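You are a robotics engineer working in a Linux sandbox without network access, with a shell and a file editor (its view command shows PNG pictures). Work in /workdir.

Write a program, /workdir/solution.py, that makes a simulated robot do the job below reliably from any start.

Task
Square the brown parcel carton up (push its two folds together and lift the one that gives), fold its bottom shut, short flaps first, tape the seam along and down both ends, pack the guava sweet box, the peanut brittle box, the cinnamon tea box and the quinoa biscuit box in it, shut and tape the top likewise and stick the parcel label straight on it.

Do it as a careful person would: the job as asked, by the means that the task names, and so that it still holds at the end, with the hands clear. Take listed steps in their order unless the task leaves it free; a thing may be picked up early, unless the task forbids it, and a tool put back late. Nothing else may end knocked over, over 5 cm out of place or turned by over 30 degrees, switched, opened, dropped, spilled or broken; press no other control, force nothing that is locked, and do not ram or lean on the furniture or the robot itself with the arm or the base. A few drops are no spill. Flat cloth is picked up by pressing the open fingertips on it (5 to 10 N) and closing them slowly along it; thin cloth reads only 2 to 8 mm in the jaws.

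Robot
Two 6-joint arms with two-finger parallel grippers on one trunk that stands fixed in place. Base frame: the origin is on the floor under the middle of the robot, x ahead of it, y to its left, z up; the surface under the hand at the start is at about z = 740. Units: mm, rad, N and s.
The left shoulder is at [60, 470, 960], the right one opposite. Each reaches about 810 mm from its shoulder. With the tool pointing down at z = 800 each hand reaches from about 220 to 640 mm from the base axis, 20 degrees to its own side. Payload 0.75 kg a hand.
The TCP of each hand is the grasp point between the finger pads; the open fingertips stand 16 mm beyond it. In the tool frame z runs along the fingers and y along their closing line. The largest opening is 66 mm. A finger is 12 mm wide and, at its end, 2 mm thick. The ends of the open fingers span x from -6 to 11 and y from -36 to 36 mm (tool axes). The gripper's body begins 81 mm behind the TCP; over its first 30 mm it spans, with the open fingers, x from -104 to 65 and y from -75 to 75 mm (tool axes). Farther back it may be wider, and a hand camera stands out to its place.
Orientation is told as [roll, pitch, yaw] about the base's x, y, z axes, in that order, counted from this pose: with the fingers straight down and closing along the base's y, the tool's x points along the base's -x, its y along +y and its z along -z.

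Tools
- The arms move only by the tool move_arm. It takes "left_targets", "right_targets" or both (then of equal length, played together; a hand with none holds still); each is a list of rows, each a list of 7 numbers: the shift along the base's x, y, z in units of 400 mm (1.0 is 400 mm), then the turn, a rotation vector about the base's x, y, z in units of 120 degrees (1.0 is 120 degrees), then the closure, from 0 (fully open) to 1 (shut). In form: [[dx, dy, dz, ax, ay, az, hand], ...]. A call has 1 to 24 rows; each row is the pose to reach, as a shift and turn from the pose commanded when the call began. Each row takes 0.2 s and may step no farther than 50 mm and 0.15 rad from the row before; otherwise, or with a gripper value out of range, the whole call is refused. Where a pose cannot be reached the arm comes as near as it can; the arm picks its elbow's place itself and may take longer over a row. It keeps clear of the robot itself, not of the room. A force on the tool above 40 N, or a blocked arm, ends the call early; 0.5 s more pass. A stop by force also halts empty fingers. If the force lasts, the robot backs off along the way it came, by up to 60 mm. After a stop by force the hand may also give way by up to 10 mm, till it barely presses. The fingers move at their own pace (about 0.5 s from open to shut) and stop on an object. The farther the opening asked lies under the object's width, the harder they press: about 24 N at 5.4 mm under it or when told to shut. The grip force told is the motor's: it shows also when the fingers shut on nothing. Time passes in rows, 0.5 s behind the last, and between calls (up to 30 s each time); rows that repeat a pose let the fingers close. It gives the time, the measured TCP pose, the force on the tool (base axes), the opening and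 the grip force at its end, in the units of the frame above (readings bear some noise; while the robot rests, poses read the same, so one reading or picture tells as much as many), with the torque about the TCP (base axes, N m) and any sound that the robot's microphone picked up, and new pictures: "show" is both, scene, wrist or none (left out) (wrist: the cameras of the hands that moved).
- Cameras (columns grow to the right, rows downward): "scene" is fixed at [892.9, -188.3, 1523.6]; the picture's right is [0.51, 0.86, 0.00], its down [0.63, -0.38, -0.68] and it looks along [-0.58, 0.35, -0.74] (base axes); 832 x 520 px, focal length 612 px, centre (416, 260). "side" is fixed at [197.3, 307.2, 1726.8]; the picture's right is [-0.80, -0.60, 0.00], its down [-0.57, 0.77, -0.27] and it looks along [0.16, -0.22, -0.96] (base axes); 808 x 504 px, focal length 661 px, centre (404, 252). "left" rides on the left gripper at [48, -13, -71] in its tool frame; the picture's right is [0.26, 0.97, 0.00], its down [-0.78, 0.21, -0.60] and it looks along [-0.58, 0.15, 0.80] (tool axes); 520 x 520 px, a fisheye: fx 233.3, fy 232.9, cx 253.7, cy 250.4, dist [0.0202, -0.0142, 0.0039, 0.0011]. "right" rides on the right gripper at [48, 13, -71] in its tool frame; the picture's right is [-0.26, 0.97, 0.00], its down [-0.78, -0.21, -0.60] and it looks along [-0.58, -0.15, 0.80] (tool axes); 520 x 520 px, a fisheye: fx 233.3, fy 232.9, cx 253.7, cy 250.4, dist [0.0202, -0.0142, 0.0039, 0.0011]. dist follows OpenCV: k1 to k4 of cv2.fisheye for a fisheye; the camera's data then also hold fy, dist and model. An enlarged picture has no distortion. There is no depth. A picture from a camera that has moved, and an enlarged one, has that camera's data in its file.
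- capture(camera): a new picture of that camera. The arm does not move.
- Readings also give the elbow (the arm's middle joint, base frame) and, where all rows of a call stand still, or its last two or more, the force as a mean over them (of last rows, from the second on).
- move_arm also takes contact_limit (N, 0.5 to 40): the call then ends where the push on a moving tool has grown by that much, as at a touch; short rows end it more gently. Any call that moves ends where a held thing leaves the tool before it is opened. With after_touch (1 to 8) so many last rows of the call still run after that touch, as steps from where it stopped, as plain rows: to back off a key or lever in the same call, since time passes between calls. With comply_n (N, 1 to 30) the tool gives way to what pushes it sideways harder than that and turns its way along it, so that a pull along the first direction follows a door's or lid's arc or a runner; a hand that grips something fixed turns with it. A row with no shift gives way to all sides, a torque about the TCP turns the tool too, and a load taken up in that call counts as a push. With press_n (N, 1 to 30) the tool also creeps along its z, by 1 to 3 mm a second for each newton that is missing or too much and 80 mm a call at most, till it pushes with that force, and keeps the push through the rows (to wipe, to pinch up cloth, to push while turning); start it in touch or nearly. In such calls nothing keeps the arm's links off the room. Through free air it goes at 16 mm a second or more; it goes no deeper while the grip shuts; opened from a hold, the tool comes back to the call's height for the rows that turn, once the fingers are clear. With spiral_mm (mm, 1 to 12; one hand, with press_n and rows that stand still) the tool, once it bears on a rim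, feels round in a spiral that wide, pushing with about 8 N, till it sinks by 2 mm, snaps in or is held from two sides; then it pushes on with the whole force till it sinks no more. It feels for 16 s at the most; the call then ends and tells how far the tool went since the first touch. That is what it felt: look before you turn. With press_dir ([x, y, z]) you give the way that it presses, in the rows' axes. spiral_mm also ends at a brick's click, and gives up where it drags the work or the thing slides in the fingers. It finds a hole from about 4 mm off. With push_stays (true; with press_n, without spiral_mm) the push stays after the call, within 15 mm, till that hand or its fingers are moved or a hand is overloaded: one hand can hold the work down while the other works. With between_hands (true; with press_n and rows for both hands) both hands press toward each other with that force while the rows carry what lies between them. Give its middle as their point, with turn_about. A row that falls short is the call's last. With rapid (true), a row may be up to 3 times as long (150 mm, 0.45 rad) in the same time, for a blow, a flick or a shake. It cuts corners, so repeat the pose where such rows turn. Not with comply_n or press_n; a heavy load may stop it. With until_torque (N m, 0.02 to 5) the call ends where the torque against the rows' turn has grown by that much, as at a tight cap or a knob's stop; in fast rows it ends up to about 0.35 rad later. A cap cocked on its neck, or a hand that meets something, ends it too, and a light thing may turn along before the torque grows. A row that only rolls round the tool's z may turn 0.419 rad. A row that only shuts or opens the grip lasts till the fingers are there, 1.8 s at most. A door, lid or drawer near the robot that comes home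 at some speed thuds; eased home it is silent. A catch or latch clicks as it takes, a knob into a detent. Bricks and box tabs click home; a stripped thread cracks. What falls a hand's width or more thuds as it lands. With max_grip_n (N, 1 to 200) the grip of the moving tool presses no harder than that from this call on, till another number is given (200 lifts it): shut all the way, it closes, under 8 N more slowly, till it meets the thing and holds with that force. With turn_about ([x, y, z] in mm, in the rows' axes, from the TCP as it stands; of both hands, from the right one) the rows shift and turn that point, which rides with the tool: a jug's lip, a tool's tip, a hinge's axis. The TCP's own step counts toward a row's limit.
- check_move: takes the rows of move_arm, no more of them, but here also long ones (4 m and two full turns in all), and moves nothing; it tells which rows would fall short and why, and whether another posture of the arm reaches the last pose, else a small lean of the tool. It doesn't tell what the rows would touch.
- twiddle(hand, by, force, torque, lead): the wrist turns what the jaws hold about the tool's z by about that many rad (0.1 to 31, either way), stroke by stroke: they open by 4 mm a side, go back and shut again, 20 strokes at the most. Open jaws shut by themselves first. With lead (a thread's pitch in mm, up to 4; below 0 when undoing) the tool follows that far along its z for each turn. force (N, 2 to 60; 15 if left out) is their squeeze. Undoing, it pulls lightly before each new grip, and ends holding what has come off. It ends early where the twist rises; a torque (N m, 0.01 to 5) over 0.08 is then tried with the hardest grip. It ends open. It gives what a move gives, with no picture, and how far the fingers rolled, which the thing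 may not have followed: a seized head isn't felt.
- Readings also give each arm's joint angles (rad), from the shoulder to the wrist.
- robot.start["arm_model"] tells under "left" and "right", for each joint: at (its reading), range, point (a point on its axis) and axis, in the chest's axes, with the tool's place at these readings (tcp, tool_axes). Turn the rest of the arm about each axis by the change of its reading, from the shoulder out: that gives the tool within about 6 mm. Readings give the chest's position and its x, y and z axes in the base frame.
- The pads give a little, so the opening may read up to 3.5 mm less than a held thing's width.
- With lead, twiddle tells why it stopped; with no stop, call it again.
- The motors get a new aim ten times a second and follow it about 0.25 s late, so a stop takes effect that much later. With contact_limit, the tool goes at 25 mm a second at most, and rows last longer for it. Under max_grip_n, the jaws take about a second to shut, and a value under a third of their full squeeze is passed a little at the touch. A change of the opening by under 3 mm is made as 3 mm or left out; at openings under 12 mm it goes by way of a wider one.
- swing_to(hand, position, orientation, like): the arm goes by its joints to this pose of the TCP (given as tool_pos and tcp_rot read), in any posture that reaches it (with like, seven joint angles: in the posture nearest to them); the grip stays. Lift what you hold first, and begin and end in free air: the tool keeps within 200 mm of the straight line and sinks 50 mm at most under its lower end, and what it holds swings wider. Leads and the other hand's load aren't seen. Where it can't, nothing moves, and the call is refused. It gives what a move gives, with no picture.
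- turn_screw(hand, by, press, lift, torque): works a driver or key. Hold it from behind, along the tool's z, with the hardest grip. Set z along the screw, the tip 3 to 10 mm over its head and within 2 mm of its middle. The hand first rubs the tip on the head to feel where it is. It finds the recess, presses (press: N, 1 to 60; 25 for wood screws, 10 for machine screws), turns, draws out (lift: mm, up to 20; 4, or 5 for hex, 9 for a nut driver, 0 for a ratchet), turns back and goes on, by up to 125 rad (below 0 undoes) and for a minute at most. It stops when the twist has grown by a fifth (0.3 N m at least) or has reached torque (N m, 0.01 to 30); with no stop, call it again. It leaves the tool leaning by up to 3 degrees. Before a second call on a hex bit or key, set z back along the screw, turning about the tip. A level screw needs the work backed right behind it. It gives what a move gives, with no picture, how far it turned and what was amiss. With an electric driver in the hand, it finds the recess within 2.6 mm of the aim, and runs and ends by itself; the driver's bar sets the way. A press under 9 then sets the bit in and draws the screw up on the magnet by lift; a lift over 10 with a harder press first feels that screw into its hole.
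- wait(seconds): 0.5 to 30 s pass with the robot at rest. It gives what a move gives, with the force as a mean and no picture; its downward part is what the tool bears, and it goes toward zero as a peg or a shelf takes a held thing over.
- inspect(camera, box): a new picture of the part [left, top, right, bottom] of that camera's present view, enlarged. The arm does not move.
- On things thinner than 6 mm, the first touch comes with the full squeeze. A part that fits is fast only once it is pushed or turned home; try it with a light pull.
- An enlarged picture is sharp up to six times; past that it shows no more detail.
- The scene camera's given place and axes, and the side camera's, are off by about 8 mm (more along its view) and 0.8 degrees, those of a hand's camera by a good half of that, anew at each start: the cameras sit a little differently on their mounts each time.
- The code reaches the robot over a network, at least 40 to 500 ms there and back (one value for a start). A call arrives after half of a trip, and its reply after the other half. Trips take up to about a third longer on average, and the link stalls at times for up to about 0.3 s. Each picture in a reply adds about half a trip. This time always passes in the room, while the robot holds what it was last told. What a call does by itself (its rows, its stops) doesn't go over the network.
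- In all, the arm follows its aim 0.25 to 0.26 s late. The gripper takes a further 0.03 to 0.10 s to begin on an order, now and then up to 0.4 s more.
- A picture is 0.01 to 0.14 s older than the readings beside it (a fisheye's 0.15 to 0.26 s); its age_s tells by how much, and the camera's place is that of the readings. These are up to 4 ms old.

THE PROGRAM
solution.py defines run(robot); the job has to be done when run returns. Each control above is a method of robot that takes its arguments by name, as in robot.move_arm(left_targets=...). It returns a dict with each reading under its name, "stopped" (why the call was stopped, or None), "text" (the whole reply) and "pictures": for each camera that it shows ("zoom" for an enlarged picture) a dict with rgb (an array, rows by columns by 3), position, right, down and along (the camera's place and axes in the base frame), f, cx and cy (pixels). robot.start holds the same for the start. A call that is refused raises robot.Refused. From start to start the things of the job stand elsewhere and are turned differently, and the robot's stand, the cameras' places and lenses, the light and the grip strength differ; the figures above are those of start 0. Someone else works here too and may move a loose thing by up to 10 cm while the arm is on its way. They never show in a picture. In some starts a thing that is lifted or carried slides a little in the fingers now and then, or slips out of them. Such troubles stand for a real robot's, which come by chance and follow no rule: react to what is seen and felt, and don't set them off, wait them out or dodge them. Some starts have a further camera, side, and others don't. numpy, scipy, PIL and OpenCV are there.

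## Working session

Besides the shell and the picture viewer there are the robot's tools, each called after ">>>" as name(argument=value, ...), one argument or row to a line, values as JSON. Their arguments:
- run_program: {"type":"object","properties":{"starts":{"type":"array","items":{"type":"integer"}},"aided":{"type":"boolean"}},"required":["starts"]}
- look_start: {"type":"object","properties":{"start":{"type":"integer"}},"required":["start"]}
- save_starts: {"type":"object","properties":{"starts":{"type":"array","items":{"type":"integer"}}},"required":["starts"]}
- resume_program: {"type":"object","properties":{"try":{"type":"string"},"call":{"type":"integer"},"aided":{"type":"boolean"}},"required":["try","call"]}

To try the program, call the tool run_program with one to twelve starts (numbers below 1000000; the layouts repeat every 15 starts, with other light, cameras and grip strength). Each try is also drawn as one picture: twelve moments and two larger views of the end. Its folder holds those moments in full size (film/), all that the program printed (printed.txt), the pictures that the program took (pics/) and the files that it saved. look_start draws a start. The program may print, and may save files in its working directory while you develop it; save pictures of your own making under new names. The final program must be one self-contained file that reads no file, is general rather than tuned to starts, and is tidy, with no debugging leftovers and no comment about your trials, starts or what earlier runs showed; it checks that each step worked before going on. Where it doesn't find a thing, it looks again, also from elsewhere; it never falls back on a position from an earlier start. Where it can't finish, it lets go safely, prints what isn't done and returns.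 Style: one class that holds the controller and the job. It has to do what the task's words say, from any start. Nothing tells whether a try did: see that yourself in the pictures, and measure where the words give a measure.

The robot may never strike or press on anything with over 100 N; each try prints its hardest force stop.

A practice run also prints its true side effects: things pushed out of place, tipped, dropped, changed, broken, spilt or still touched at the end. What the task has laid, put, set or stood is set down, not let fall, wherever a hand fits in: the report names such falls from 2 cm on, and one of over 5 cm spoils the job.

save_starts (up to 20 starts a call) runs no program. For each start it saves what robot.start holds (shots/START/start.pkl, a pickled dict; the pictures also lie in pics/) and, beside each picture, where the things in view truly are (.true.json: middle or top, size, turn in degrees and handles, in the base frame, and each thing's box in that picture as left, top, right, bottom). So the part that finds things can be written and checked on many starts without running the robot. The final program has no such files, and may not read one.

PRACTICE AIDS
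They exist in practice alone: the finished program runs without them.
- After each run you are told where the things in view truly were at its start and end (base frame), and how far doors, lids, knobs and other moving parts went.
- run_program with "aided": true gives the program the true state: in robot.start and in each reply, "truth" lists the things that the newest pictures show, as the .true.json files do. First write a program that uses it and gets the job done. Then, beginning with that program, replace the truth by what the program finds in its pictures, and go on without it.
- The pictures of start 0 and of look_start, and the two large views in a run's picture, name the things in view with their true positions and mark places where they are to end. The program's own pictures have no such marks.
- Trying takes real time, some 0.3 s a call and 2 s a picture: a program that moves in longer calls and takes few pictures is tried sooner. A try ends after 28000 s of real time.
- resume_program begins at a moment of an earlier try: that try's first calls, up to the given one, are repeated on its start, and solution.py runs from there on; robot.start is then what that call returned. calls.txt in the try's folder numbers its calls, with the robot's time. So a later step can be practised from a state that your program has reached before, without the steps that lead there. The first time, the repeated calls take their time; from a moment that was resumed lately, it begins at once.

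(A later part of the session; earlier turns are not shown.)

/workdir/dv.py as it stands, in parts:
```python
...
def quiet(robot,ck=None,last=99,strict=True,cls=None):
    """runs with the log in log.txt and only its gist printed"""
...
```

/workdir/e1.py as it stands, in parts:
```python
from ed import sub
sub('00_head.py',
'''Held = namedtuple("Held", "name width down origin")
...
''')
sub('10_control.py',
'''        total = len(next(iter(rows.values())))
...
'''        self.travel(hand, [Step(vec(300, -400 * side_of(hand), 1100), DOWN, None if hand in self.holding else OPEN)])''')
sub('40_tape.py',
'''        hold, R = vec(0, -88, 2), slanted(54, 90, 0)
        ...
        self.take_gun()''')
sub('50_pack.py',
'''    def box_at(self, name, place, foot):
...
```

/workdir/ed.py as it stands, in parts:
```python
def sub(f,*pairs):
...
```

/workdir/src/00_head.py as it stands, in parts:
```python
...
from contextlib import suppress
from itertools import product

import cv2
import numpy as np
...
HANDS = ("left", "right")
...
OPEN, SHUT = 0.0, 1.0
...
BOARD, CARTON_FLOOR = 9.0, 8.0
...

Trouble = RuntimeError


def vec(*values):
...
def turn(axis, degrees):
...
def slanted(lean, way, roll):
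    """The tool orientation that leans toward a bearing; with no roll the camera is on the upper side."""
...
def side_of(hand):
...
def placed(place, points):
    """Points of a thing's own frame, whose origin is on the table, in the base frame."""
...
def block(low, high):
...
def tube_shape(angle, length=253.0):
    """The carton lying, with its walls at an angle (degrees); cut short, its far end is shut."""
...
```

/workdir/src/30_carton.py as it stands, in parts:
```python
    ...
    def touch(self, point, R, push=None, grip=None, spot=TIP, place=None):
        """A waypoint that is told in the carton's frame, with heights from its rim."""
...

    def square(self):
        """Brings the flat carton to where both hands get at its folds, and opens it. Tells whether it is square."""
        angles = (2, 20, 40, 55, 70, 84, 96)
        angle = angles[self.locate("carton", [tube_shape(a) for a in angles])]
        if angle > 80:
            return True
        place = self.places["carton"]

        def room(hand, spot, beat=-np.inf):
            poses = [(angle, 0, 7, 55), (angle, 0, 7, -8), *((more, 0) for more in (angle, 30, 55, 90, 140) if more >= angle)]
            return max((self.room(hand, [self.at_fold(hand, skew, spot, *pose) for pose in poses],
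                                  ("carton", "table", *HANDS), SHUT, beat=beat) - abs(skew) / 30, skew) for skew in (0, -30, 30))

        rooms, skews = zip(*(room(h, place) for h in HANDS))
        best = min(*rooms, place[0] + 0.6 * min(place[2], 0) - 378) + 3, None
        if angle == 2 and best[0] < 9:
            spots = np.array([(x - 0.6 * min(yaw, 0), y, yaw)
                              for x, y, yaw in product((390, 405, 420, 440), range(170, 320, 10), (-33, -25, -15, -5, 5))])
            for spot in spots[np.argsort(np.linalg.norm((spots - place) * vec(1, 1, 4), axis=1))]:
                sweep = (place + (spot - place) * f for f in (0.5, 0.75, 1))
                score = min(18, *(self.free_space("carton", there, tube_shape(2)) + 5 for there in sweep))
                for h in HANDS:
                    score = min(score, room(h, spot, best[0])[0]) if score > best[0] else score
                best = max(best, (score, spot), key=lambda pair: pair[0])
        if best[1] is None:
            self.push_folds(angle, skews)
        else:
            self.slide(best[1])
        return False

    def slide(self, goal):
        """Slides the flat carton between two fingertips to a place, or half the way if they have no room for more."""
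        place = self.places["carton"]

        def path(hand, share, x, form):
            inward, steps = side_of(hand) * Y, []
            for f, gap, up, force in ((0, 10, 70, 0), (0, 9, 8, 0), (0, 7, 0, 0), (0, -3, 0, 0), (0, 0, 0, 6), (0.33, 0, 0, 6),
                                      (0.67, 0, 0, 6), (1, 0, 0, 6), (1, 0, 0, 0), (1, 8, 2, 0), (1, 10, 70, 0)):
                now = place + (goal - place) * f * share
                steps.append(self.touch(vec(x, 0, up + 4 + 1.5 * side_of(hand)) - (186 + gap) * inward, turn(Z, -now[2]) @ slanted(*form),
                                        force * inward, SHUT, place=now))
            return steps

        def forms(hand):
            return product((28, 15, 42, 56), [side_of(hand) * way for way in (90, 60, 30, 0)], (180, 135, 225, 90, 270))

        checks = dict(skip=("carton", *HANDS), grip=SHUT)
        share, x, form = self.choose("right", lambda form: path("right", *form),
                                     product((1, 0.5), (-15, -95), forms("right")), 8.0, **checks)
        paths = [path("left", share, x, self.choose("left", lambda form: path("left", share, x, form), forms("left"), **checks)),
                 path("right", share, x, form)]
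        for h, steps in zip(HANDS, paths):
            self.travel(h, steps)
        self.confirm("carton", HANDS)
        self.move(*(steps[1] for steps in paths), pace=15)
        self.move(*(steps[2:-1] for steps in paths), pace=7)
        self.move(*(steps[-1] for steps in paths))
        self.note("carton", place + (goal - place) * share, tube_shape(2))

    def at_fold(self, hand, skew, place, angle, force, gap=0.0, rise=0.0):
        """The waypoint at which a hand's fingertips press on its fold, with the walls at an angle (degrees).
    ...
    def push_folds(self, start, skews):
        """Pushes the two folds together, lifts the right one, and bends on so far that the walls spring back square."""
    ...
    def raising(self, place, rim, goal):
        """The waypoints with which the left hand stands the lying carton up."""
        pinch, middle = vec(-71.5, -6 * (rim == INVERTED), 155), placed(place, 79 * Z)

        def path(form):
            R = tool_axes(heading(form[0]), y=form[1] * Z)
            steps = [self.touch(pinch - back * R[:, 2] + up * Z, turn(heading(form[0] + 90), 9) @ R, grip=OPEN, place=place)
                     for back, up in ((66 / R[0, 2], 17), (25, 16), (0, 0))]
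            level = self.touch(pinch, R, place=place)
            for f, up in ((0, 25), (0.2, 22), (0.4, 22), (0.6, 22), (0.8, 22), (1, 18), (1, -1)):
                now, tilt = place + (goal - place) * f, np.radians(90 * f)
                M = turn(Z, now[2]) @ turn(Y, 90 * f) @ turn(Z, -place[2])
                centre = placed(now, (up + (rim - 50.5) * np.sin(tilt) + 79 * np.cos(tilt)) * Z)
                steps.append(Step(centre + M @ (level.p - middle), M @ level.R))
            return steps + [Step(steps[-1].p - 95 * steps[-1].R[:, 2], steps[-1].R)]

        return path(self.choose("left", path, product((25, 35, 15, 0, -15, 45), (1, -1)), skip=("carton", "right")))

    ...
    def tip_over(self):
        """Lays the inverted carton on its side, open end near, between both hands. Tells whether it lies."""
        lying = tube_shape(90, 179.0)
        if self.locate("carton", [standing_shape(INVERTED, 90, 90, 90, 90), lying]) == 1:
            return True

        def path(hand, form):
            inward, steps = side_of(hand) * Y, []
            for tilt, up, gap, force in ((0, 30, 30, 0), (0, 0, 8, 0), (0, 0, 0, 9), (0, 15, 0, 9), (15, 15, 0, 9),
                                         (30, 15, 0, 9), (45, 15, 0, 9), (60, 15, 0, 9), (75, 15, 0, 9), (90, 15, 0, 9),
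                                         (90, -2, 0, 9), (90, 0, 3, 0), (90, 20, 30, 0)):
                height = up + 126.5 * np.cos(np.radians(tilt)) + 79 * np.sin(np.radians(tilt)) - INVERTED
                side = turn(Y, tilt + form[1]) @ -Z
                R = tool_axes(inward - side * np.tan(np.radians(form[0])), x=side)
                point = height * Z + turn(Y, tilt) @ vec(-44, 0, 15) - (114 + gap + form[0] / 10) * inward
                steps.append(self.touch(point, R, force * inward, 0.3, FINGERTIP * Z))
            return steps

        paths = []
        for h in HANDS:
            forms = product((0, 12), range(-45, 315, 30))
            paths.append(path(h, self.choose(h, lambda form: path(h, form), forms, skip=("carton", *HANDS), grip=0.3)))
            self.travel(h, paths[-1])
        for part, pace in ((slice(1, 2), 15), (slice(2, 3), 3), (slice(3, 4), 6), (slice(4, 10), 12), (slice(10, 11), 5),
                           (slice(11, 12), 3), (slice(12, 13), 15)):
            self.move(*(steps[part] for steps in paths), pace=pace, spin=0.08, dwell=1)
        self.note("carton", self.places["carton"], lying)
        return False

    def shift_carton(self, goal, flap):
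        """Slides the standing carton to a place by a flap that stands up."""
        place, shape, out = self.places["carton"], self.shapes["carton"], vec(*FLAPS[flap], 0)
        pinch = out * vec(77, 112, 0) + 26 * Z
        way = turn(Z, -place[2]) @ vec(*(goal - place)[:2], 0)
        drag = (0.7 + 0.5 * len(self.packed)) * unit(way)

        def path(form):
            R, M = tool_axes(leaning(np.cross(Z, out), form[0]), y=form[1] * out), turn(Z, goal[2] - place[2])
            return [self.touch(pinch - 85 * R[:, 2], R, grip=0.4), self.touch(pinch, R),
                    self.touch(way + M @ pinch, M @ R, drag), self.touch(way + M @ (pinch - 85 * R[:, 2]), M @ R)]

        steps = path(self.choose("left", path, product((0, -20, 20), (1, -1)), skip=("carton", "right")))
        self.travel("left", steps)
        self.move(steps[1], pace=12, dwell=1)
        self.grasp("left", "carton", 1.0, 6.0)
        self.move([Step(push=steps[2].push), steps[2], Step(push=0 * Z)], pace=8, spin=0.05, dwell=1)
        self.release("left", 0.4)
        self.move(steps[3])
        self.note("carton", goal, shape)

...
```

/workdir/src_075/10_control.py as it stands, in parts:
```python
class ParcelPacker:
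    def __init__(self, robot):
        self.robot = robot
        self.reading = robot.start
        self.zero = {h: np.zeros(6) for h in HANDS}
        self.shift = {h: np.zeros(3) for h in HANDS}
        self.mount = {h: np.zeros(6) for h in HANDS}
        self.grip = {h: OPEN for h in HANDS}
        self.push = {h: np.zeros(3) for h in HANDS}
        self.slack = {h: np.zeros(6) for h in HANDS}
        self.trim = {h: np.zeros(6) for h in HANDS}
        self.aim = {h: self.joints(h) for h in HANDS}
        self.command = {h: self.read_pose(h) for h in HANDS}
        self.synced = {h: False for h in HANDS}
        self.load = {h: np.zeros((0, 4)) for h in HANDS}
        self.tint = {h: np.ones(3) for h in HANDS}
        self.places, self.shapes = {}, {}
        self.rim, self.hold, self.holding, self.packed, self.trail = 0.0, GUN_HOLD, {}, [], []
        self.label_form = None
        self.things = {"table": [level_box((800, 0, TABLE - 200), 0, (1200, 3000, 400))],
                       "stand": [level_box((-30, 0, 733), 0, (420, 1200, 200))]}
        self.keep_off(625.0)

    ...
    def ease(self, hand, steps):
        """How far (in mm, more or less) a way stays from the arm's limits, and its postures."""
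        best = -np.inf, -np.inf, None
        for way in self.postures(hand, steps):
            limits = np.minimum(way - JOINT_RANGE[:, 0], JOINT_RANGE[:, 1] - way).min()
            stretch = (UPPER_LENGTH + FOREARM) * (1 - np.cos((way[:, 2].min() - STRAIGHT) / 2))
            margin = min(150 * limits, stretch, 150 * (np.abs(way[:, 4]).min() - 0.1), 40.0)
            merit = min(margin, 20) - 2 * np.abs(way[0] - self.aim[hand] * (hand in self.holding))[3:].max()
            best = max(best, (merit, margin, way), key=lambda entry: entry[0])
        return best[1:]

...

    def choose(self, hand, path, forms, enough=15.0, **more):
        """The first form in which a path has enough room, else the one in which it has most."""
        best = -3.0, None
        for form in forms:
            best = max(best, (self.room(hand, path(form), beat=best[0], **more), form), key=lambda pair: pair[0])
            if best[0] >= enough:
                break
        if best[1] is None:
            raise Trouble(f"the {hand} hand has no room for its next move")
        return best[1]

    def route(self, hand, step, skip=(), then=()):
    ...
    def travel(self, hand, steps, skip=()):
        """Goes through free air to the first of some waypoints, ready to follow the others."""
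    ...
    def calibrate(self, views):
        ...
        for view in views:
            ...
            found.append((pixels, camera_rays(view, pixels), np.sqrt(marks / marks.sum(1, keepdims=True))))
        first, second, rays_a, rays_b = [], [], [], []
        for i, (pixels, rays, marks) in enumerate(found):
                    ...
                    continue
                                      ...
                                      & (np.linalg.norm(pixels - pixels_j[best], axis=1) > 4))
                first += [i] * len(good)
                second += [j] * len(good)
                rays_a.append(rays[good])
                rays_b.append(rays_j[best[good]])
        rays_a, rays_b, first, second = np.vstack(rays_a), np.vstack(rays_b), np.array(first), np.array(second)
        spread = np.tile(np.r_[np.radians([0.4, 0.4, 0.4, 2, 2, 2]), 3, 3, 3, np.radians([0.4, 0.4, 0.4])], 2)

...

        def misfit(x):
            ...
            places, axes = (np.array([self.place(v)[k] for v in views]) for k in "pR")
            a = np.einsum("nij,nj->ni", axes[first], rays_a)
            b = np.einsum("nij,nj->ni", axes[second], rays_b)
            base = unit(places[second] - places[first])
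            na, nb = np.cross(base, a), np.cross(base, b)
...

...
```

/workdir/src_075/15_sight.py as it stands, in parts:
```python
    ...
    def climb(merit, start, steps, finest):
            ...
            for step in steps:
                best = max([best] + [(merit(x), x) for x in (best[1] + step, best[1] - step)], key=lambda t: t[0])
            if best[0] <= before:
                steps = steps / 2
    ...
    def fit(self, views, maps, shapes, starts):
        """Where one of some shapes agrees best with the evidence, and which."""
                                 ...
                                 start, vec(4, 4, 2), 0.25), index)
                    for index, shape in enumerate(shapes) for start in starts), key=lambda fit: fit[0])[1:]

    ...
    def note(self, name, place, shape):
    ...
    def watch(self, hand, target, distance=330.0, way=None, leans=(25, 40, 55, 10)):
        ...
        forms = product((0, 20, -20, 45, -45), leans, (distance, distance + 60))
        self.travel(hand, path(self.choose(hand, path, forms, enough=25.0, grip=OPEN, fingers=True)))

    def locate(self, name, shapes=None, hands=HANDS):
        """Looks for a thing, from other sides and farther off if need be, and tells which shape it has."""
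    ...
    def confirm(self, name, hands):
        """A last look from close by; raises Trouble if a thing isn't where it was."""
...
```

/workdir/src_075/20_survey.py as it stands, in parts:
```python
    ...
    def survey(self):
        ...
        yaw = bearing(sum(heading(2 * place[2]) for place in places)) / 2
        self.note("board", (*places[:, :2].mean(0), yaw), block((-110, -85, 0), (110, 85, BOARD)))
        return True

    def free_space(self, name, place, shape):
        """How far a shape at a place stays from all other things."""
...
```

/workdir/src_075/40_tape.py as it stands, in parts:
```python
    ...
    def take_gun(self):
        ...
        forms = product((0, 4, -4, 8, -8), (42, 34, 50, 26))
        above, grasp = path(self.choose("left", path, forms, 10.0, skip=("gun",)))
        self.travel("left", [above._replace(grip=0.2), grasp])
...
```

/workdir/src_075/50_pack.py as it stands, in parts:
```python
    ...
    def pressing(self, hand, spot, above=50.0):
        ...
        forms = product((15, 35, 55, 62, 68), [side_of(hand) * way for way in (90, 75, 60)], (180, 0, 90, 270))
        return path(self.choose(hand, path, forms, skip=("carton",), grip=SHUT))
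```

```bash
cd /workdir && python3 - <<'E'
from ed import sub
sub('10_control.py','''    def choose(self, hand, path, forms, enough=15.0, **more):
        """The first form in which a path has enough room, else the one in which it has most."""
        best = -3.0, None
        for form in forms:
            best = max(best, (self.room(hand, path(form), beat=best[0], **more), form), key=lambda pair: pair[0])
            if best[0] >= enough:
                break
        if best[1] is None:
            raise Trouble(f"the {hand} hand has no room for its next move")
        return best[1]
''','''    def roomiest(self, hand, path, forms, enough=15.0, **more):
        """The first form in which a path has enough room, else the one in which it has most; and that room."""
        best = -3.0, None
        for form in forms:
            best = max(best, (self.room(hand, path(form), beat=best[0], **more), form), key=first)
            if best[0] >= enough:
                break
        return best

    def choose(self, hand, path, forms, enough=15.0, **more):
        """The waypoints of a path in its roomiest form."""
        form = self.roomiest(hand, path, forms, enough, **more)[1]
        if form is None:
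            raise Trouble(f"the {hand} hand has no room for its next move")
        return path(form)
''','''best = max(best, (merit, margin, way), key=lambda entry: entry[0])''','''best = max(best, (merit, margin, way), key=first)''',
'''        first, second, rays_a, rays_b = [], [], [], []''','''        views_a, views_b, rays_a, rays_b = [], [], [], []''',
'''                first += [i] * len(good)
                second += [j] * len(good)''','''                views_a += [i] * len(good)
                views_b += [j] * len(good)''',
'''        rays_a, rays_b, first, second = np.vstack(rays_a), np.vstack(rays_b), np.array(first), np.array(second)''',
'''        rays_a, rays_b, views_a, views_b = np.vstack(rays_a), np.vstack(rays_b), np.array(views_a), np.array(views_b)''',
'''axes[first], rays_a''','''axes[views_a], rays_a''','''axes[second], rays_b''','''axes[views_b], rays_b''','''places[second] - places[first]''','''places[views_b] - places[views_a]''',
'''        self.label_form = None
''','''        self.label_form, self.squeezed, self.table_edge = None, False, 0.0
''')
sub('00_head.py','''from itertools import product
''','''from itertools import product
from operator import itemgetter
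''','''Trouble = RuntimeError
''','''Trouble = RuntimeError
first = itemgetter(0)
''')
sub('15_sight.py','''key=lambda t: t[0])
            if best[0] <= before''','''key=first)
            if best[0] <= before''','key=lambda fit: fit[0])[1:]','key=first)[1:]',
'''self.travel(hand, path(self.choose(hand, path, forms, enough=25.0, grip=OPEN, fingers=True)))''','''self.travel(hand, self.choose(hand, path, forms, 25.0, grip=OPEN, fingers=True))''')
sub('20_survey.py','''block((-110, -85, 0), (110, 85, BOARD)))
''','''block((-110, -85, 0), (110, 85, BOARD)))
        self.table_edge = min(placed(place, self.shapes[name])[..., 0].min() for name, place in self.places.items())
''')
sub('40_tape.py','''above, grasp = path(self.choose("left", path, forms, 10.0, skip=("gun",)))''','''above, grasp = self.choose("left", path, forms, 10.0, skip=("gun",))''')
sub('50_pack.py','''return path(self.choose(hand, path, forms, skip=("carton",), grip=SHUT))''','''return self.choose(hand, path, forms, skip=("carton",), grip=SHUT)''','key=lambda t: t[0])','key=first)')
s=open('src/30_carton.py').read()
a=s.index('    def square(self):'); b=s.index('        for h, steps in zip(HANDS, paths):\n            self.travel(h, steps)\n        self.confirm("carton", HANDS)')
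s=s[:a]+'''    def square(self):
        """Brings the flat carton to where both hands get at its folds, and opens it. Tells whether it is square."""
        angles = (*range(2, 30, 3), *range(32, 99, 6)) if self.squeezed else (2,)
        angle = angles[self.locate("carton", [tube_shape(a) for a in angles])]
        if angle > 78:
            return True
        place, shape = self.places["carton"], self.shapes["carton"]

        def room(hand, spot, beat=-np.inf):
            gap = 10 + 3 * side_of(hand)
            poses = [(angle, 0, gap, 55), (angle, 0, gap, -6), *((more, 0) for more in (30, 55, 90, 140) if more > angle)]
            return max((self.room(hand, [self.at_fold(hand, skew, spot, *pose) for pose in poses],
                                  ("carton", "table", *HANDS), SHUT, True, beat) - abs(skew) / 30, skew) for skew in (0, -30, 30))

        def inboard(spot):
            return spot[0] - 190 * abs(np.sin(np.radians(spot[2]))) - self.table_edge

        rooms, skews = zip(*(room(h, place) for h in HANDS))
        best = min(*rooms, inboard(place) + 10) + 3, None
        if angle < 16 and best[0] < 11:
            spots = np.array(list(product(range(380, 461, 20), range(170, 320, 10), (-33, -25, -15, -5, 5))), float)
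            for spot in spots[np.argsort(np.linalg.norm((spots - place) * vec(1, 1, 4), axis=1))]:
                sweep = (place + (spot - place) * f for f in (0.5, 0.75, 1))
                score = min(16, inboard(spot) + 5, *(self.free_space("carton", there, shape) + 5 for there in sweep))
                for h in HANDS:
                    score = min(score, room(h, spot, best[0])[0]) if score > best[0] else score
                best = max(best, (score, spot), key=first)
        if best[1] is None:
            self.push_folds(angle, skews)
        else:
            self.slide(best[1])
        return False

    def slide(self, goal):
        """Slides the flat carton between two fingertips to a place, or part of the way if they have no room for more."""
        place = self.places["carton"]

        def path(hand, share, x, form):
            inward, steps = side_of(hand) * Y, []
            for f, gap, up, force in ((0, 10, 70, 0), (0, 9, 8, 0), (0, 7, 0, 0), (0, -3, 0, 0), (0, 0, 0, 6), (0.33, 0, 0, 6),
                                      (0.67, 0, 0, 6), (1, 0, 0, 6), (1, 0, 0, 0), (1, 8, 2, 0), (1, 10, 70, 0)):
                now = place + (goal - place) * f * share
                steps.append(self.touch(vec(x, 0, up + 4 + 1.5 * side_of(hand)) - (186 + gap) * inward,
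                                        turn(Z, -now[2]) @ slanted(*form), force * inward, SHUT, place=now))
            return steps

        best = -3.0, None, None
        for share, x in product((1, 0.5), (-15, -55, -95)):
            found = [self.roomiest(h, lambda form: path(h, share, x, form),
                                   product((28, 15, 42, 56), side_of(h) * vec(90, 60, 30, 0), (180, 135, 225, 90, 270, 0)),
                                   skip=("carton", *HANDS), grip=SHUT) for h in HANDS]
            room = min(map(first, found))
            if room > best[0]:
                best = room, share, [path(h, share, x, form) for h, (_, form) in zip(HANDS, found)]
            if room >= 8:
                break
        _, share, paths = best
        if paths is None:
            raise Trouble("the hands have no room to slide the carton")
'''+s[b:]
s=s.replace('self.note("carton", place + (goal - place) * share, tube_shape(2))','self.note("carton", place + (goal - place) * share, self.shapes["carton"])')
s=s.replace('''        self.confirm("carton", HANDS)
        if start == 2:''','''        self.confirm("carton", HANDS)
        self.squeezed = True
        if start == 2:''')
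s=s.replace('''return path(self.choose("left", path, product((25, 35, 15, 0, -15, 45), (1, -1)), skip=("carton", "right")))''','''return self.choose("left", path, product((25, 35, 15, 0, -15, 45), (1, -1)), skip=("carton", "right"))''')
s=s.replace('''paths.append(path(h, self.choose(h, lambda form: path(h, form), forms, skip=("carton", *HANDS), grip=0.3)))''','''paths.append(self.choose(h, lambda form: path(h, form), forms, skip=("carton", *HANDS), grip=0.3))''')
s=s.replace('''steps = path(self.choose("left", path, product((0, -20, 20), (1, -1)), skip=("carton", "right")))''','''steps = self.choose("left", path, product((0, -20, 20), (1, -1)), skip=("carton", "right"))''')
open('src/30_carton.py','w').write(s)
E
time LAST=2 bash dryall.sh; grep -E "^---|slide|folds" /tmp/dry.txt | sed 's/  */ /g' | tr '\n' ' ' | sed 's/---/\n/g'
```

```text
 0:2 1:2 2:2 3:2 4:2 5:2 6:2 7:2 8:2 9:2 10:2 11:2 12:2 13:2 14:2
guava sweet box right feel_table min 6 in  2
quinoa biscuit box right slide min 8 in  5
table left both 1059  min 4 in  1 2 3 4 5 6 7 8 9 10 11 12 13 14

 start 0  3 slide [452.4 220.5 33.8] [380. 240. 5.]  6 near 6 label right slide 1031  7 near 7 label right slide 1032  11 slide [416.2 230.2 19.4] [380. 240. -15.]  19 folds [380. 240. -15.] 2 (-30, 0) 
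 start 1  3 slide [449.5 281.6 -0.7] [420. 300. -15.]  14 slide [434.8 290.8 -7.9] [420. 300. -15.]  23 folds [420. 300. -15.] 2 (-30, 0) 
 start 2  3 slide [382.2 232.5 -3.5] [380. 240. -15.]  12 folds [380. 240. -15.] 2 (-30, 0) 
 start 3  3 folds [479.1 174.6 -12.2] 2 (30, 0) 
 start 4  3 slide [461.4 252.2 -19.1] [380. 280. 5.]  11 folds [380. 280. 5.] 2 (30, 0) 
 start 5  4 slide [452.3 313. 17.3] [400. 300. -15.]  9 near 8 quinoa biscuit box right slide 1032  12 slide [426.2 306.5 1.1] [400. 300. -15.]  21 folds [400. 300. -15.] 2 (-30, 0) 
 start 6  3 slide [406. 254.6 31.3] [380. 220. 5.]  13 folds [380. 220. 5.] 2 (30, -30) 
 start 7  3 slide [421.8 207.3 38.3] [380. 180. 5.]  13 folds [380. 180. 5.] 2 (0, -30) 
 start 8  3 slide [485.6 203.9 -29.8] [460. 210. -25.]  10 folds [460. 210. -25.] 2 (0, 30) 
 start 9  3 slide [470.9 184.3 4. ] [380. 230. 5.]  13 folds [380. 230. 5.] 2 (30, 0) 
 start 10  3 slide [535.4 228.8 -5.9] [460. 260. -15.]  11 folds [460. 260. -15.] 2 (-30, 0) 
 start 11  3 slide [375. 219. 2.1] [380. 250. -5.]  12 folds [380. 250. -5.] 2 (30, 0) 
 start 12  3 slide [518.8 242. -7.2] [460. 240. -15.]  11 folds [460. 240. -15.] 2 (-30, 0) 
 start 13  3 folds [451.6 160.8 -25. ] 2 (30, 30) 
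 start 14  3 slide [430.3 189. 2.3] [400. 210. -15.]  13 folds [400. 210. -15.] 2 (-30, 0) 
real	0m35.341s
user	1m6.543s
sys	0m0.206s
```

```bash
cd /workdir && cat > solution.py <<'E'
import sys; sys.path.insert(0,'/workdir')
from dv import *
def run(robot): quiet(robot,last=2,strict=False)
E
```

```text
(no output)
```

>>> run_program(
  starts=[20,24,21,17],
  aided=true,
)

```text
start 20: the program ran to its end; ended at 208 s after 86 calls; force stops 0; side effects: none; picture: runs/076_start20/film.png
truly, at the start (base frame, mm): brown parcel carton middle [430.0, 385.0, 742.0], turned -73.0 degrees; guava sweet box middle [405.0, -127.0, 768.0], turned 81.0 degrees; brown parcel carton inside top [387.0, 372.0, 818.0], turned -73.0 degrees; peanut brittle box middle [423.0, -16.0, 766.0], turned 81.0 degrees; cinnamon tea box middle [320.0, -113.0, 769.0], turned 81.0 degrees; quinoa biscuit box middle [338.0, -3.0, 767.0], turned 81.0 degrees; parcel label middle [544.0, 32.0, 815.0], turned -77.0 degrees; goods board middle [371.0, -65.0, 744.0], turned 81.0 degrees; brown parcel carton left bottom flap middle [338.0, 393.0, 748.0], turned to 0.0 degrees (shut 90.0, open 0.0); brown parcel carton left wall middle [420.0, 418.0, 748.0], turned to 2.0 degrees (shut 90.0, open 0.0); brown parcel carton front bottom flap middle [345.0, 358.0, 742.0], turned to 0.0 degrees (shut 90.0, open 0.0); brown parcel carton left top flap middle [501.0, 444.0, 748.0], turned to 0.0 degrees (shut 90.0, open 0.0); brown parcel carton front top flap middle [515.0, 411.0, 742.0], turned to 0.0 degrees (shut 90.0, open 0.0); brown parcel carton back bottom flap middle [390.0, 215.0, 751.0], turned to 0.0 degrees (shut 90.0, open 0.0); brown parcel carton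 back wall middle [474.0, 242.0, 751.0], turned to 178.0 degrees (shut 90.0, open 0.0); brown parcel carton back top flap middle [559.0, 268.0, 751.0], turned to 0.0 degrees (shut 90.0, open 0.0)
truly, at the end (base frame, mm): brown parcel carton middle [405.0, 263.0, 742.0], turned -103.0 degrees; guava sweet box middle [405.0, -127.0, 768.0], turned 81.0 degrees; brown parcel carton inside top [362.0, 273.0, 818.0], turned -103.0 degrees; peanut brittle box middle [423.0, -16.0, 766.0], turned 81.0 degrees; cinnamon tea box middle [320.0, -113.0, 769.0], turned 81.0 degrees; quinoa biscuit box middle [338.0, -3.0, 767.0], turned 81.0 degrees; parcel label middle [544.0, 32.0, 815.0], turned -77.0 degrees; brown parcel carton back bottom flap middle [317.0, 274.0, 896.0], turned to -0.8 degrees (shut 90.0, open 0.0); brown parcel carton back wall middle [403.0, 253.0, 895.0], turned to 93.9 degrees (shut 90.0, open 0.0); brown parcel carton left bottom flap middle [348.0, 387.0, 819.0], turned to -1.2 degrees (shut 90.0, open 0.0); brown parcel carton left wall middle [430.0, 367.0, 819.0], turned to 86.1 degrees (shut 90.0, open 0.0); brown parcel carton back top flap middle [489.0, 232.0, 895.0], turned to 0.0 degrees (shut 90.0, open 0.0); brown parcel carton left top flap middle [513.0, 347.0, 819.0], turned to 0.0 degrees (shut 90.0, open 0.0); brown parcel carton right bottom flap middle [295.0, 169.0, 818.0], turned to -0.4 degrees (shut 90.0, open 0.0); brown parcel carton front bottom flap middle [319.0, 283.0, 742.0], turned to 0.0 degrees (shut 90.0, open 0.0); brown parcel carton right wall middle [378.0, 149.0, 818.0], turned to 86.1 degrees (shut 90.0, open 0.0)
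truly, parts that move: brown parcel carton left bottom flap turns from 90 (shut) to 0 (open) degrees: 0 at the start, -1.3 to 0 on the way, -1.2 at the end; brown parcel carton left wall turns from 90 (shut) to 0 (open) degrees: 2 at the start, 2 to 135 on the way, 86.1 at the end; brown parcel carton front bottom flap turns from 90 (shut) to 0 (open) degrees: 0 at the start, -0.4 to 0 on the way, 0 at the end; brown parcel carton left top flap turns from 90 (shut) to 0 (open) degrees: 0 at the start, 0 to 0 on the way, 0 at the end; brown parcel carton front top flap turns from 90 (shut) to 0 (open) degrees: 0 at the start, 0 to 0.3 on the way, 0.3 at the end; brown parcel carton back bottom flap turns from 90 (shut) to 0 (open) degrees: 0 at the start, -0.8 to 0 on the way, -0.8 at the end; brown parcel carton back wall turns from 90 (shut) to 0 (open) degrees: 178 at the start, 45 to 178 on the way, 93.9 at the end; brown parcel carton back top flap turns from 90 (shut) to 0 (open) degrees: 0 at the start, 0 to 0 on the way, 0 at the end
  86 END stage 2 t=207

start 24: the program ran to its end; ended at 477 s after 167 calls; force stops 0; side effects: none; picture: runs/076_start24/film.png
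truly, at the start (base frame, mm): brown parcel carton middle [466.0, 259.0, 742.0], turned -86.0 degrees; guava sweet box middle [451.0, -200.0, 768.0], turned 86.0 degrees; brown parcel carton inside top [421.0, 256.0, 818.0], turned -86.0 degrees; peanut brittle box middle [459.0, -88.0, 766.0], turned 86.0 degrees; cinnamon tea box middle [365.0, -193.0, 769.0], turned 86.0 degrees; quinoa biscuit box middle [373.0, -81.0, 767.0], turned 86.0 degrees; parcel label middle [584.0, -68.0, 815.0], turned -90.0 degrees; brown parcel carton left wall middle [463.0, 294.0, 748.0], turned to 2.0 degrees (shut 90.0, open 0.0); brown parcel carton left bottom flap middle [379.0, 288.0, 748.0], turned to 0.0 degrees (shut 90.0, open 0.0); brown parcel carton front bottom flap middle [377.0, 253.0, 742.0], turned to 0.0 degrees (shut 90.0, open 0.0); brown parcel carton left top flap middle [548.0, 300.0, 748.0], turned to 0.0 degrees (shut 90.0, open 0.0); brown parcel carton front top flap middle [554.0, 265.0, 742.0], turned to 0.0 degrees (shut 90.0, open 0.0); brown parcel carton back wall middle [476.0, 110.0, 751.0], turned to 178.0 degrees (shut 90.0, open 0.0); brown parcel carton back bottom flap middle [387.0, 104.0, 751.0], turned to 0.0 degrees (shut 90.0, open 0.0); goods board middle [412.0, -140.0, 744.0], turned 86.0 degrees; brown parcel carton back top flap middle [565.0, 116.0, 751.0], turned to 0.0 degrees (shut 90.0, open 0.0)
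truly, at the end (base frame, mm): guava sweet box middle [451.0, -200.0, 768.0], turned 86.0 degrees; brown parcel carton inside top [291.0, 322.0, 78.0], turned 47.0 degrees; peanut brittle box middle [459.0, -88.0, 766.0], turned 86.0 degrees; cinnamon tea box middle [365.0, -193.0, 769.0], turned 86.0 degrees; quinoa biscuit box middle [373.0, -81.0, 767.0], turned 86.0 degrees; parcel label middle [584.0, -68.0, 815.0], turned -90.0 degrees; red tape gun middle [505.0, 536.0, 769.0], turned -6.0 degrees
truly, parts that move: brown parcel carton left wall turns from 90 (shut) to 0 (open) degrees: 2 at the start, 2 to 56.4 on the way, 32.6 at the end; brown parcel carton left bottom flap turns from 90 (shut) to 0 (open) degrees: 0 at the start, 0 to 0 on the way, 0 at the end; brown parcel carton front bottom flap turns from 90 (shut) to 0 (open) degrees: 0 at the start, 0 to 0.4 on the way, 0.4 at the end; brown parcel carton left top flap turns from 90 (shut) to 0 (open) degrees: 0 at the start, 0 to 0 on the way, 0 at the end; brown parcel carton front top flap turns from 90 (shut) to 0 (open) degrees: 0 at the start, 0 to 0 on the way, 0 at the end; brown parcel carton back wall turns from 90 (shut) to 0 (open) degrees: 178 at the start, 123.6 to 178 on the way, 147.4 at the end; brown parcel carton back bottom flap turns from 90 (shut) to 0 (open) degrees: 0 at the start, 0 to 0 on the way, 0 at the end; brown parcel carton back top flap turns from 90 (shut) to 0 (open) degrees: 0 at the start, 0 to 0 on the way, 0 at the end
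  86 TROUBLE the carton cannot be found [('square', 972), ('locate', 906)]
  99 TROUBLE the carton cannot be found [('square', 972), ('locate', 906)]
 112 TROUBLE the carton cannot be found [('square', 972), ('locate', 906)]
 125 TROUBLE the carton cannot be found [('square', 972), ('locate', 906)]
 138 TROUBLE the carton cannot be found [('square', 972), ('locate', 906)]
 151 TROUBLE the carton cannot be found [('square', 972), ('locate', 906)]
 164 TROUBLE the carton cannot be found [('square', 972), ('locate', 906)]
 164 FAILED square the carton the carton cannot be found
 167 END stage 1 t=476

start 21: the program ran to its end; ended at 439 s after 167 calls; force stops 0; side effects: none; picture: runs/076_start21/film.png
truly, at the start (base frame, mm): brown parcel carton middle [367.0, 319.0, 742.0], turned -59.0 degrees; guava sweet box middle [309.0, -248.0, 768.0], turned 11.0 degrees; brown parcel carton inside top [329.0, 295.0, 818.0], turned -59.0 degrees; peanut brittle box middle [419.0, -227.0, 766.0], turned 11.0 degrees; cinnamon tea box middle [293.0, -163.0, 769.0], turned 11.0 degrees; quinoa biscuit box middle [403.0, -142.0, 767.0], turned 11.0 degrees; parcel label middle [529.0, -78.0, 815.0], turned -90.0 degrees; goods board middle [356.0, -195.0, 744.0], turned 11.0 degrees; label feeder middle [555.0, -78.0, 777.0], turned -90.0 degrees; brown parcel carton back bottom flap middle [369.0, 144.0, 751.0], turned to 0.0 degrees (shut 90.0, open 0.0); brown parcel carton back wall middle [445.0, 191.0, 751.0], turned to 178.0 degrees (shut 90.0, open 0.0); brown parcel carton front bottom flap middle [291.0, 272.0, 742.0], turned to 0.0 degrees (shut 90.0, open 0.0); brown parcel carton left bottom flap middle [276.0, 305.0, 748.0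], turned to 0.0 degrees (shut 90.0, open 0.0); brown parcel carton left wall middle [349.0, 349.0, 748.0], turned to 2.0 degrees (shut 90.0, open 0.0); brown parcel carton back top flap middle [521.0, 237.0, 751.0], turned to 0.0 degrees (shut 90.0, open 0.0); brown parcel carton front top flap middle [443.0, 365.0, 742.0], turned to 0.0 degrees (shut 90.0, open 0.0)
truly, at the end (base frame, mm): brown parcel carton middle [325.0, 265.0, 742.0], turned -83.0 degrees; guava sweet box middle [304.0, -254.0, 768.0], turned 7.0 degrees; brown parcel carton inside top [280.0, 260.0, 818.0], turned -83.0 degrees; peanut brittle box middle [415.0, -241.0, 766.0], turned 7.0 degrees; cinnamon tea box middle [294.0, -169.0, 769.0], turned 7.0 degrees; quinoa biscuit box middle [407.0, -156.0, 767.0], turned 6.0 degrees; parcel label middle [564.0, -143.0, 815.0], turned -59.0 degrees; brown parcel carton left wall middle [319.0, 305.0, 772.0], turned to 20.3 degrees (shut 90.0, open 0.0); brown parcel carton left bottom flap middle [235.0, 294.0, 771.0], turned to 0.3 degrees (shut 90.0, open 0.0); brown parcel carton left top flap middle [404.0, 316.0, 772.0], turned to -0.8 degrees (shut 90.0, open 0.0); brown parcel carton front bottom flap middle [237.0, 254.0, 742.0], turned to 0.8 degrees (shut 90.0, open 0.0); brown parcel carton front top flap middle [413.0, 277.0, 742.0], turned to 1.1 degrees (shut 90.0, open 0.0); brown parcel carton back wall middle [343.0, 126.0, 798.0], turned to 159.7 degrees (shut 90.0, open 0.0); goods board middle [354.0, -205.0, 744.0], turned 7.0 degrees; brown parcel carton back bottom flap middle [255.0, 115.0, 798.0], turned to 0.0 degrees (shut 90.0, open 0.0); brown parcel carton back top flap middle [431.0, 137.0, 797.0], turned to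 0.9 degrees (shut 90.0, open 0.0)
truly, parts that move: brown parcel carton back bottom flap turns from 90 (shut) to 0 (open) degrees: 0 at the start, -0.1 to 0 on the way, 0 at the end; brown parcel carton back wall turns from 90 (shut) to 0 (open) degrees: 178 at the start, 125.8 to 178 on the way, 159.7 at the end; brown parcel carton front bottom flap turns from 90 (shut) to 0 (open) degrees: 0 at the start, -0.1 to 0.8 on the way, 0.8 at the end; brown parcel carton left bottom flap turns from 90 (shut) to 0 (open) degrees: 0 at the start, 0 to 0.3 on the way, 0.3 at the end; brown parcel carton left wall turns from 90 (shut) to 0 (open) degrees: 2 at the start, 2 to 54.2 on the way, 20.3 at the end; brown parcel carton back top flap turns from 90 (shut) to 0 (open) degrees: 0 at the start, 0 to 4.5 on the way, 0.9 at the end; brown parcel carton front top flap turns from 90 (shut) to 0 (open) degrees: 0 at the start, 0 to 1.1 on the way, 1.1 at the end; brown parcel carton left top flap turns from 90 (shut) to 0 (open) degrees: 0 at the start, -0.8 to 0.1 on the way, -0.8 at the end
  63 TROUBLE the folds do not give [('square', 997), ('push_folds', 87), ('push_folds', 1075)]
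 156 !! stopped in row 8 (left hand): the arm was blocked (hand on something outside); the commanded pose is now the measured one
 156 TROUBLE a move was cut short (stopped in row 8 (left hand): the arm was blocked (hand on something outside); the commanded pose is now the measured one) [('square', 997), ('push_folds', 87), ('pu
 157 !! stopped in row 5 (left hand): the arm was blocked (hand on something outside); the commanded pose is now the measured one
 157 TROUBLE a move was cut short (stopped in row 5 (left hand): the arm was blocked (hand on something outside); the commanded pose is now the measured one) [('withdraw', 1628), ('play_all', 487), ('
 158 !! stopped in row 5 (left hand): the arm was blocked (hand on something outside); the commanded pose is now the measured one
 158 TROUBLE a move was cut short (stopped in row 5 (left hand): the arm was blocked (hand on something outside); the commanded pose is now the measured one) [('withdraw', 1628), ('play_all', 487), ('
 159 !! stopped in row 4 (left hand): the arm was blocked (hand on something outside); the commanded pose is now the measured one
 159 TROUBLE a move was cut short (stopped in row 4 (left hand): the arm was blocked (hand on something outside); the commanded pose is now the measured one) [('withdraw', 1628), ('play_all', 487), ('
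 160 !! stopped in row 5 (left hand): the arm was blocked (hand on something outside); the commanded pose is now the measured one
 160 TROUBLE a move was cut short (stopped in row 5 (left hand): the arm was blocked (hand on something outside); the commanded pose is now the measured one) [('withdraw', 1628), ('play_all', 487), ('
 161 !! stopped in row 6 (left hand): the arm was blocked (hand on something outside); the commanded pose is now the measured one
 161 TROUBLE a move was cut short (stopped in row 6 (left hand): the arm was blocked (hand on something outside); the commanded pose is now the measured one) [('withdraw', 1628), ('play_all', 487), ('
 161 FAILED square the carton a move was cut short (stopped in row 6 (left hand): the arm was blocked (hand on something outside); the commanded pose is now the measured one)
 162 !! stopped in row 6 (left hand): the arm was blocked (hand on something outside); the commanded pose is now the measured one
 167 END stage 1 t=439

start 17: the program ran to its end; ended at 296 s after 119 calls; force stops 0; side effects: none; picture: runs/076_start17/film.png
truly, at the start (base frame, mm): brown parcel carton middle [387.0, 307.0, 742.0], turned -94.0 degrees; guava sweet box middle [353.0, -47.0, 768.0], turned -91.0 degrees; brown parcel carton inside top [342.0, 310.0, 818.0], turned -94.0 degrees; peanut brittle box middle [352.0, -159.0, 766.0], turned -91.0 degrees; cinnamon tea box middle [439.0, -48.0, 769.0], turned -91.0 degrees; quinoa biscuit box middle [438.0, -160.0, 767.0], turned -91.0 degrees; parcel label middle [536.0, -28.0, 815.0], turned -91.0 degrees; brown parcel carton left wall middle [389.0, 342.0, 748.0], turned to 2.0 degrees (shut 90.0, open 0.0); brown parcel carton left top flap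 middle [474.0, 337.0, 748.0], turned to 0.0 degrees (shut 90.0, open 0.0); brown parcel carton front top flap middle [476.0, 302.0, 742.0], turned to 0.0 degrees (shut 90.0, open 0.0); brown parcel carton left bottom flap middle [304.0, 348.0, 748.0], turned to 0.0 degrees (shut 90.0, open 0.0); brown parcel carton front bottom flap middle [298.0, 313.0, 742.0], turned to 0.0 degrees (shut 90.0, open 0.0); brown parcel carton back wall middle [378.0, 158.0, 751.0], turned to 178.0 degrees (shut 90.0, open 0.0); brown parcel carton back top flap middle [466.0, 152.0, 751.0], turned to 0.0 degrees (shut 90.0, open 0.0); brown parcel carton back bottom flap middle [289.0, 163.0, 751.0], turned to 0.0 degrees (shut 90.0, open 0.0); brown parcel carton right wall middle [375.0, 122.0, 744.0], turned to 2.0 degrees (shut 90.0, open 0.0)
truly, at the end (base frame, mm): brown parcel carton middle [383.0, 213.0, 742.0], turned -52.0 degrees; guava sweet box middle [353.0, -47.0, 768.0], turned -91.0 degrees; brown parcel carton inside top [348.0, 185.0, 819.0], turned -52.0 degrees; peanut brittle box middle [352.0, -159.0, 766.0], turned -91.0 degrees; cinnamon tea box middle [439.0, -48.0, 769.0], turned -91.0 degrees; quinoa biscuit box middle [438.0, -160.0, 767.0], turned -91.0 degrees; parcel label middle [536.0, -28.0, 815.0], turned -91.0 degrees; brown parcel carton left top flap middle [420.0, 304.0, 787.0], turned to 0.8 degrees (shut 90.0, open 0.0); brown parcel carton left wall middle [353.0, 252.0, 788.0], turned to 34.3 degrees (shut 90.0, open 0.0); brown parcel carton left bottom flap middle [286.0, 199.0, 789.0], turned to 0.1 degrees (shut 90.0, open 0.0); brown parcel carton front top flap middle [453.0, 267.0, 742.0], turned to 1.0 degrees (shut 90.0, open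 0.0); red tape gun middle [450.0, 577.0, 769.0], turned 1.0 degrees; brown parcel carton back top flap middle [529.0, 170.0, 830.0], turned to 0.0 degrees (shut 90.0, open 0.0); brown parcel carton back wall middle [460.0, 116.0, 831.0], turned to 145.7 degrees (shut 90.0, open 0.0); brown parcel carton front bottom flap middle [313.0, 158.0, 743.0], turned to 1.0 degrees (shut 90.0, open 0.0); brown parcel carton back bottom flap middle [390.0, 61.0, 831.0], turned to 0.0 degrees (shut 90.0, open 0.0)
truly, parts that move: brown parcel carton left wall turns from 90 (shut) to 0 (open) degrees: 2 at the start, 2 to 74.4 on the way, 34.3 at the end; brown parcel carton left top flap turns from 90 (shut) to 0 (open) degrees: 0 at the start, 0 to 0.8 on the way, 0.8 at the end; brown parcel carton front top flap turns from 90 (shut) to 0 (open) degrees: 0 at the start, 0 to 1.8 on the way, 1 at the end; brown parcel carton left bottom flap turns from 90 (shut) to 0 (open) degrees: 0 at the start, 0 to 0.1 on the way, 0.1 at the end; brown parcel carton front bottom flap turns from 90 (shut) to 0 (open) degrees: 0 at the start, 0 to 1.8 on the way, 1 at the end; brown parcel carton back wall turns from 90 (shut) to 0 (open) degrees: 178 at the start, 105.6 to 178 on the way, 145.7 at the end; brown parcel carton back top flap turns from 90 (shut) to 0 (open) degrees: 0 at the start, 0 to 0 on the way, 0 at the end; brown parcel carton back bottom flap turns from 90 (shut) to 0 (open) degrees: 0 at the start, 0 to 0 on the way, 0 at the end
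  74 TROUBLE the right hand cannot reach [558.   4. 887.] [('square', 997), ('push_folds', 87), ('push_folds', 1062)]
  81 TROUBLE the right hand cannot reach [558.   4. 887.] [('square', 997), ('push_folds', 87), ('push_folds', 1062)]
  88 TROUBLE the right hand cannot reach [556.   5. 887.] [('square', 997), ('push_folds', 87), ('push_folds', 1062)]
  95 TROUBLE the right hand cannot reach [556.   4. 887.] [('square', 997), ('push_folds', 87), ('push_folds', 1062)]
 102 TROUBLE the right hand cannot reach [558.   6. 887.] [('square', 997), ('push_folds', 87), ('push_folds', 1062)]
 109 TROUBLE the right hand cannot reach [558.   5. 887.] [('square', 997), ('push_folds', 87), ('push_folds', 1062)]
 116 TROUBLE the right hand cannot reach [556.   5. 887.] [('square', 997), ('push_folds', 87), ('push_folds', 1062)]
 116 FAILED square the carton the right hand cannot reach [556.   5. 887.]
 119 END stage 1 t=296
```

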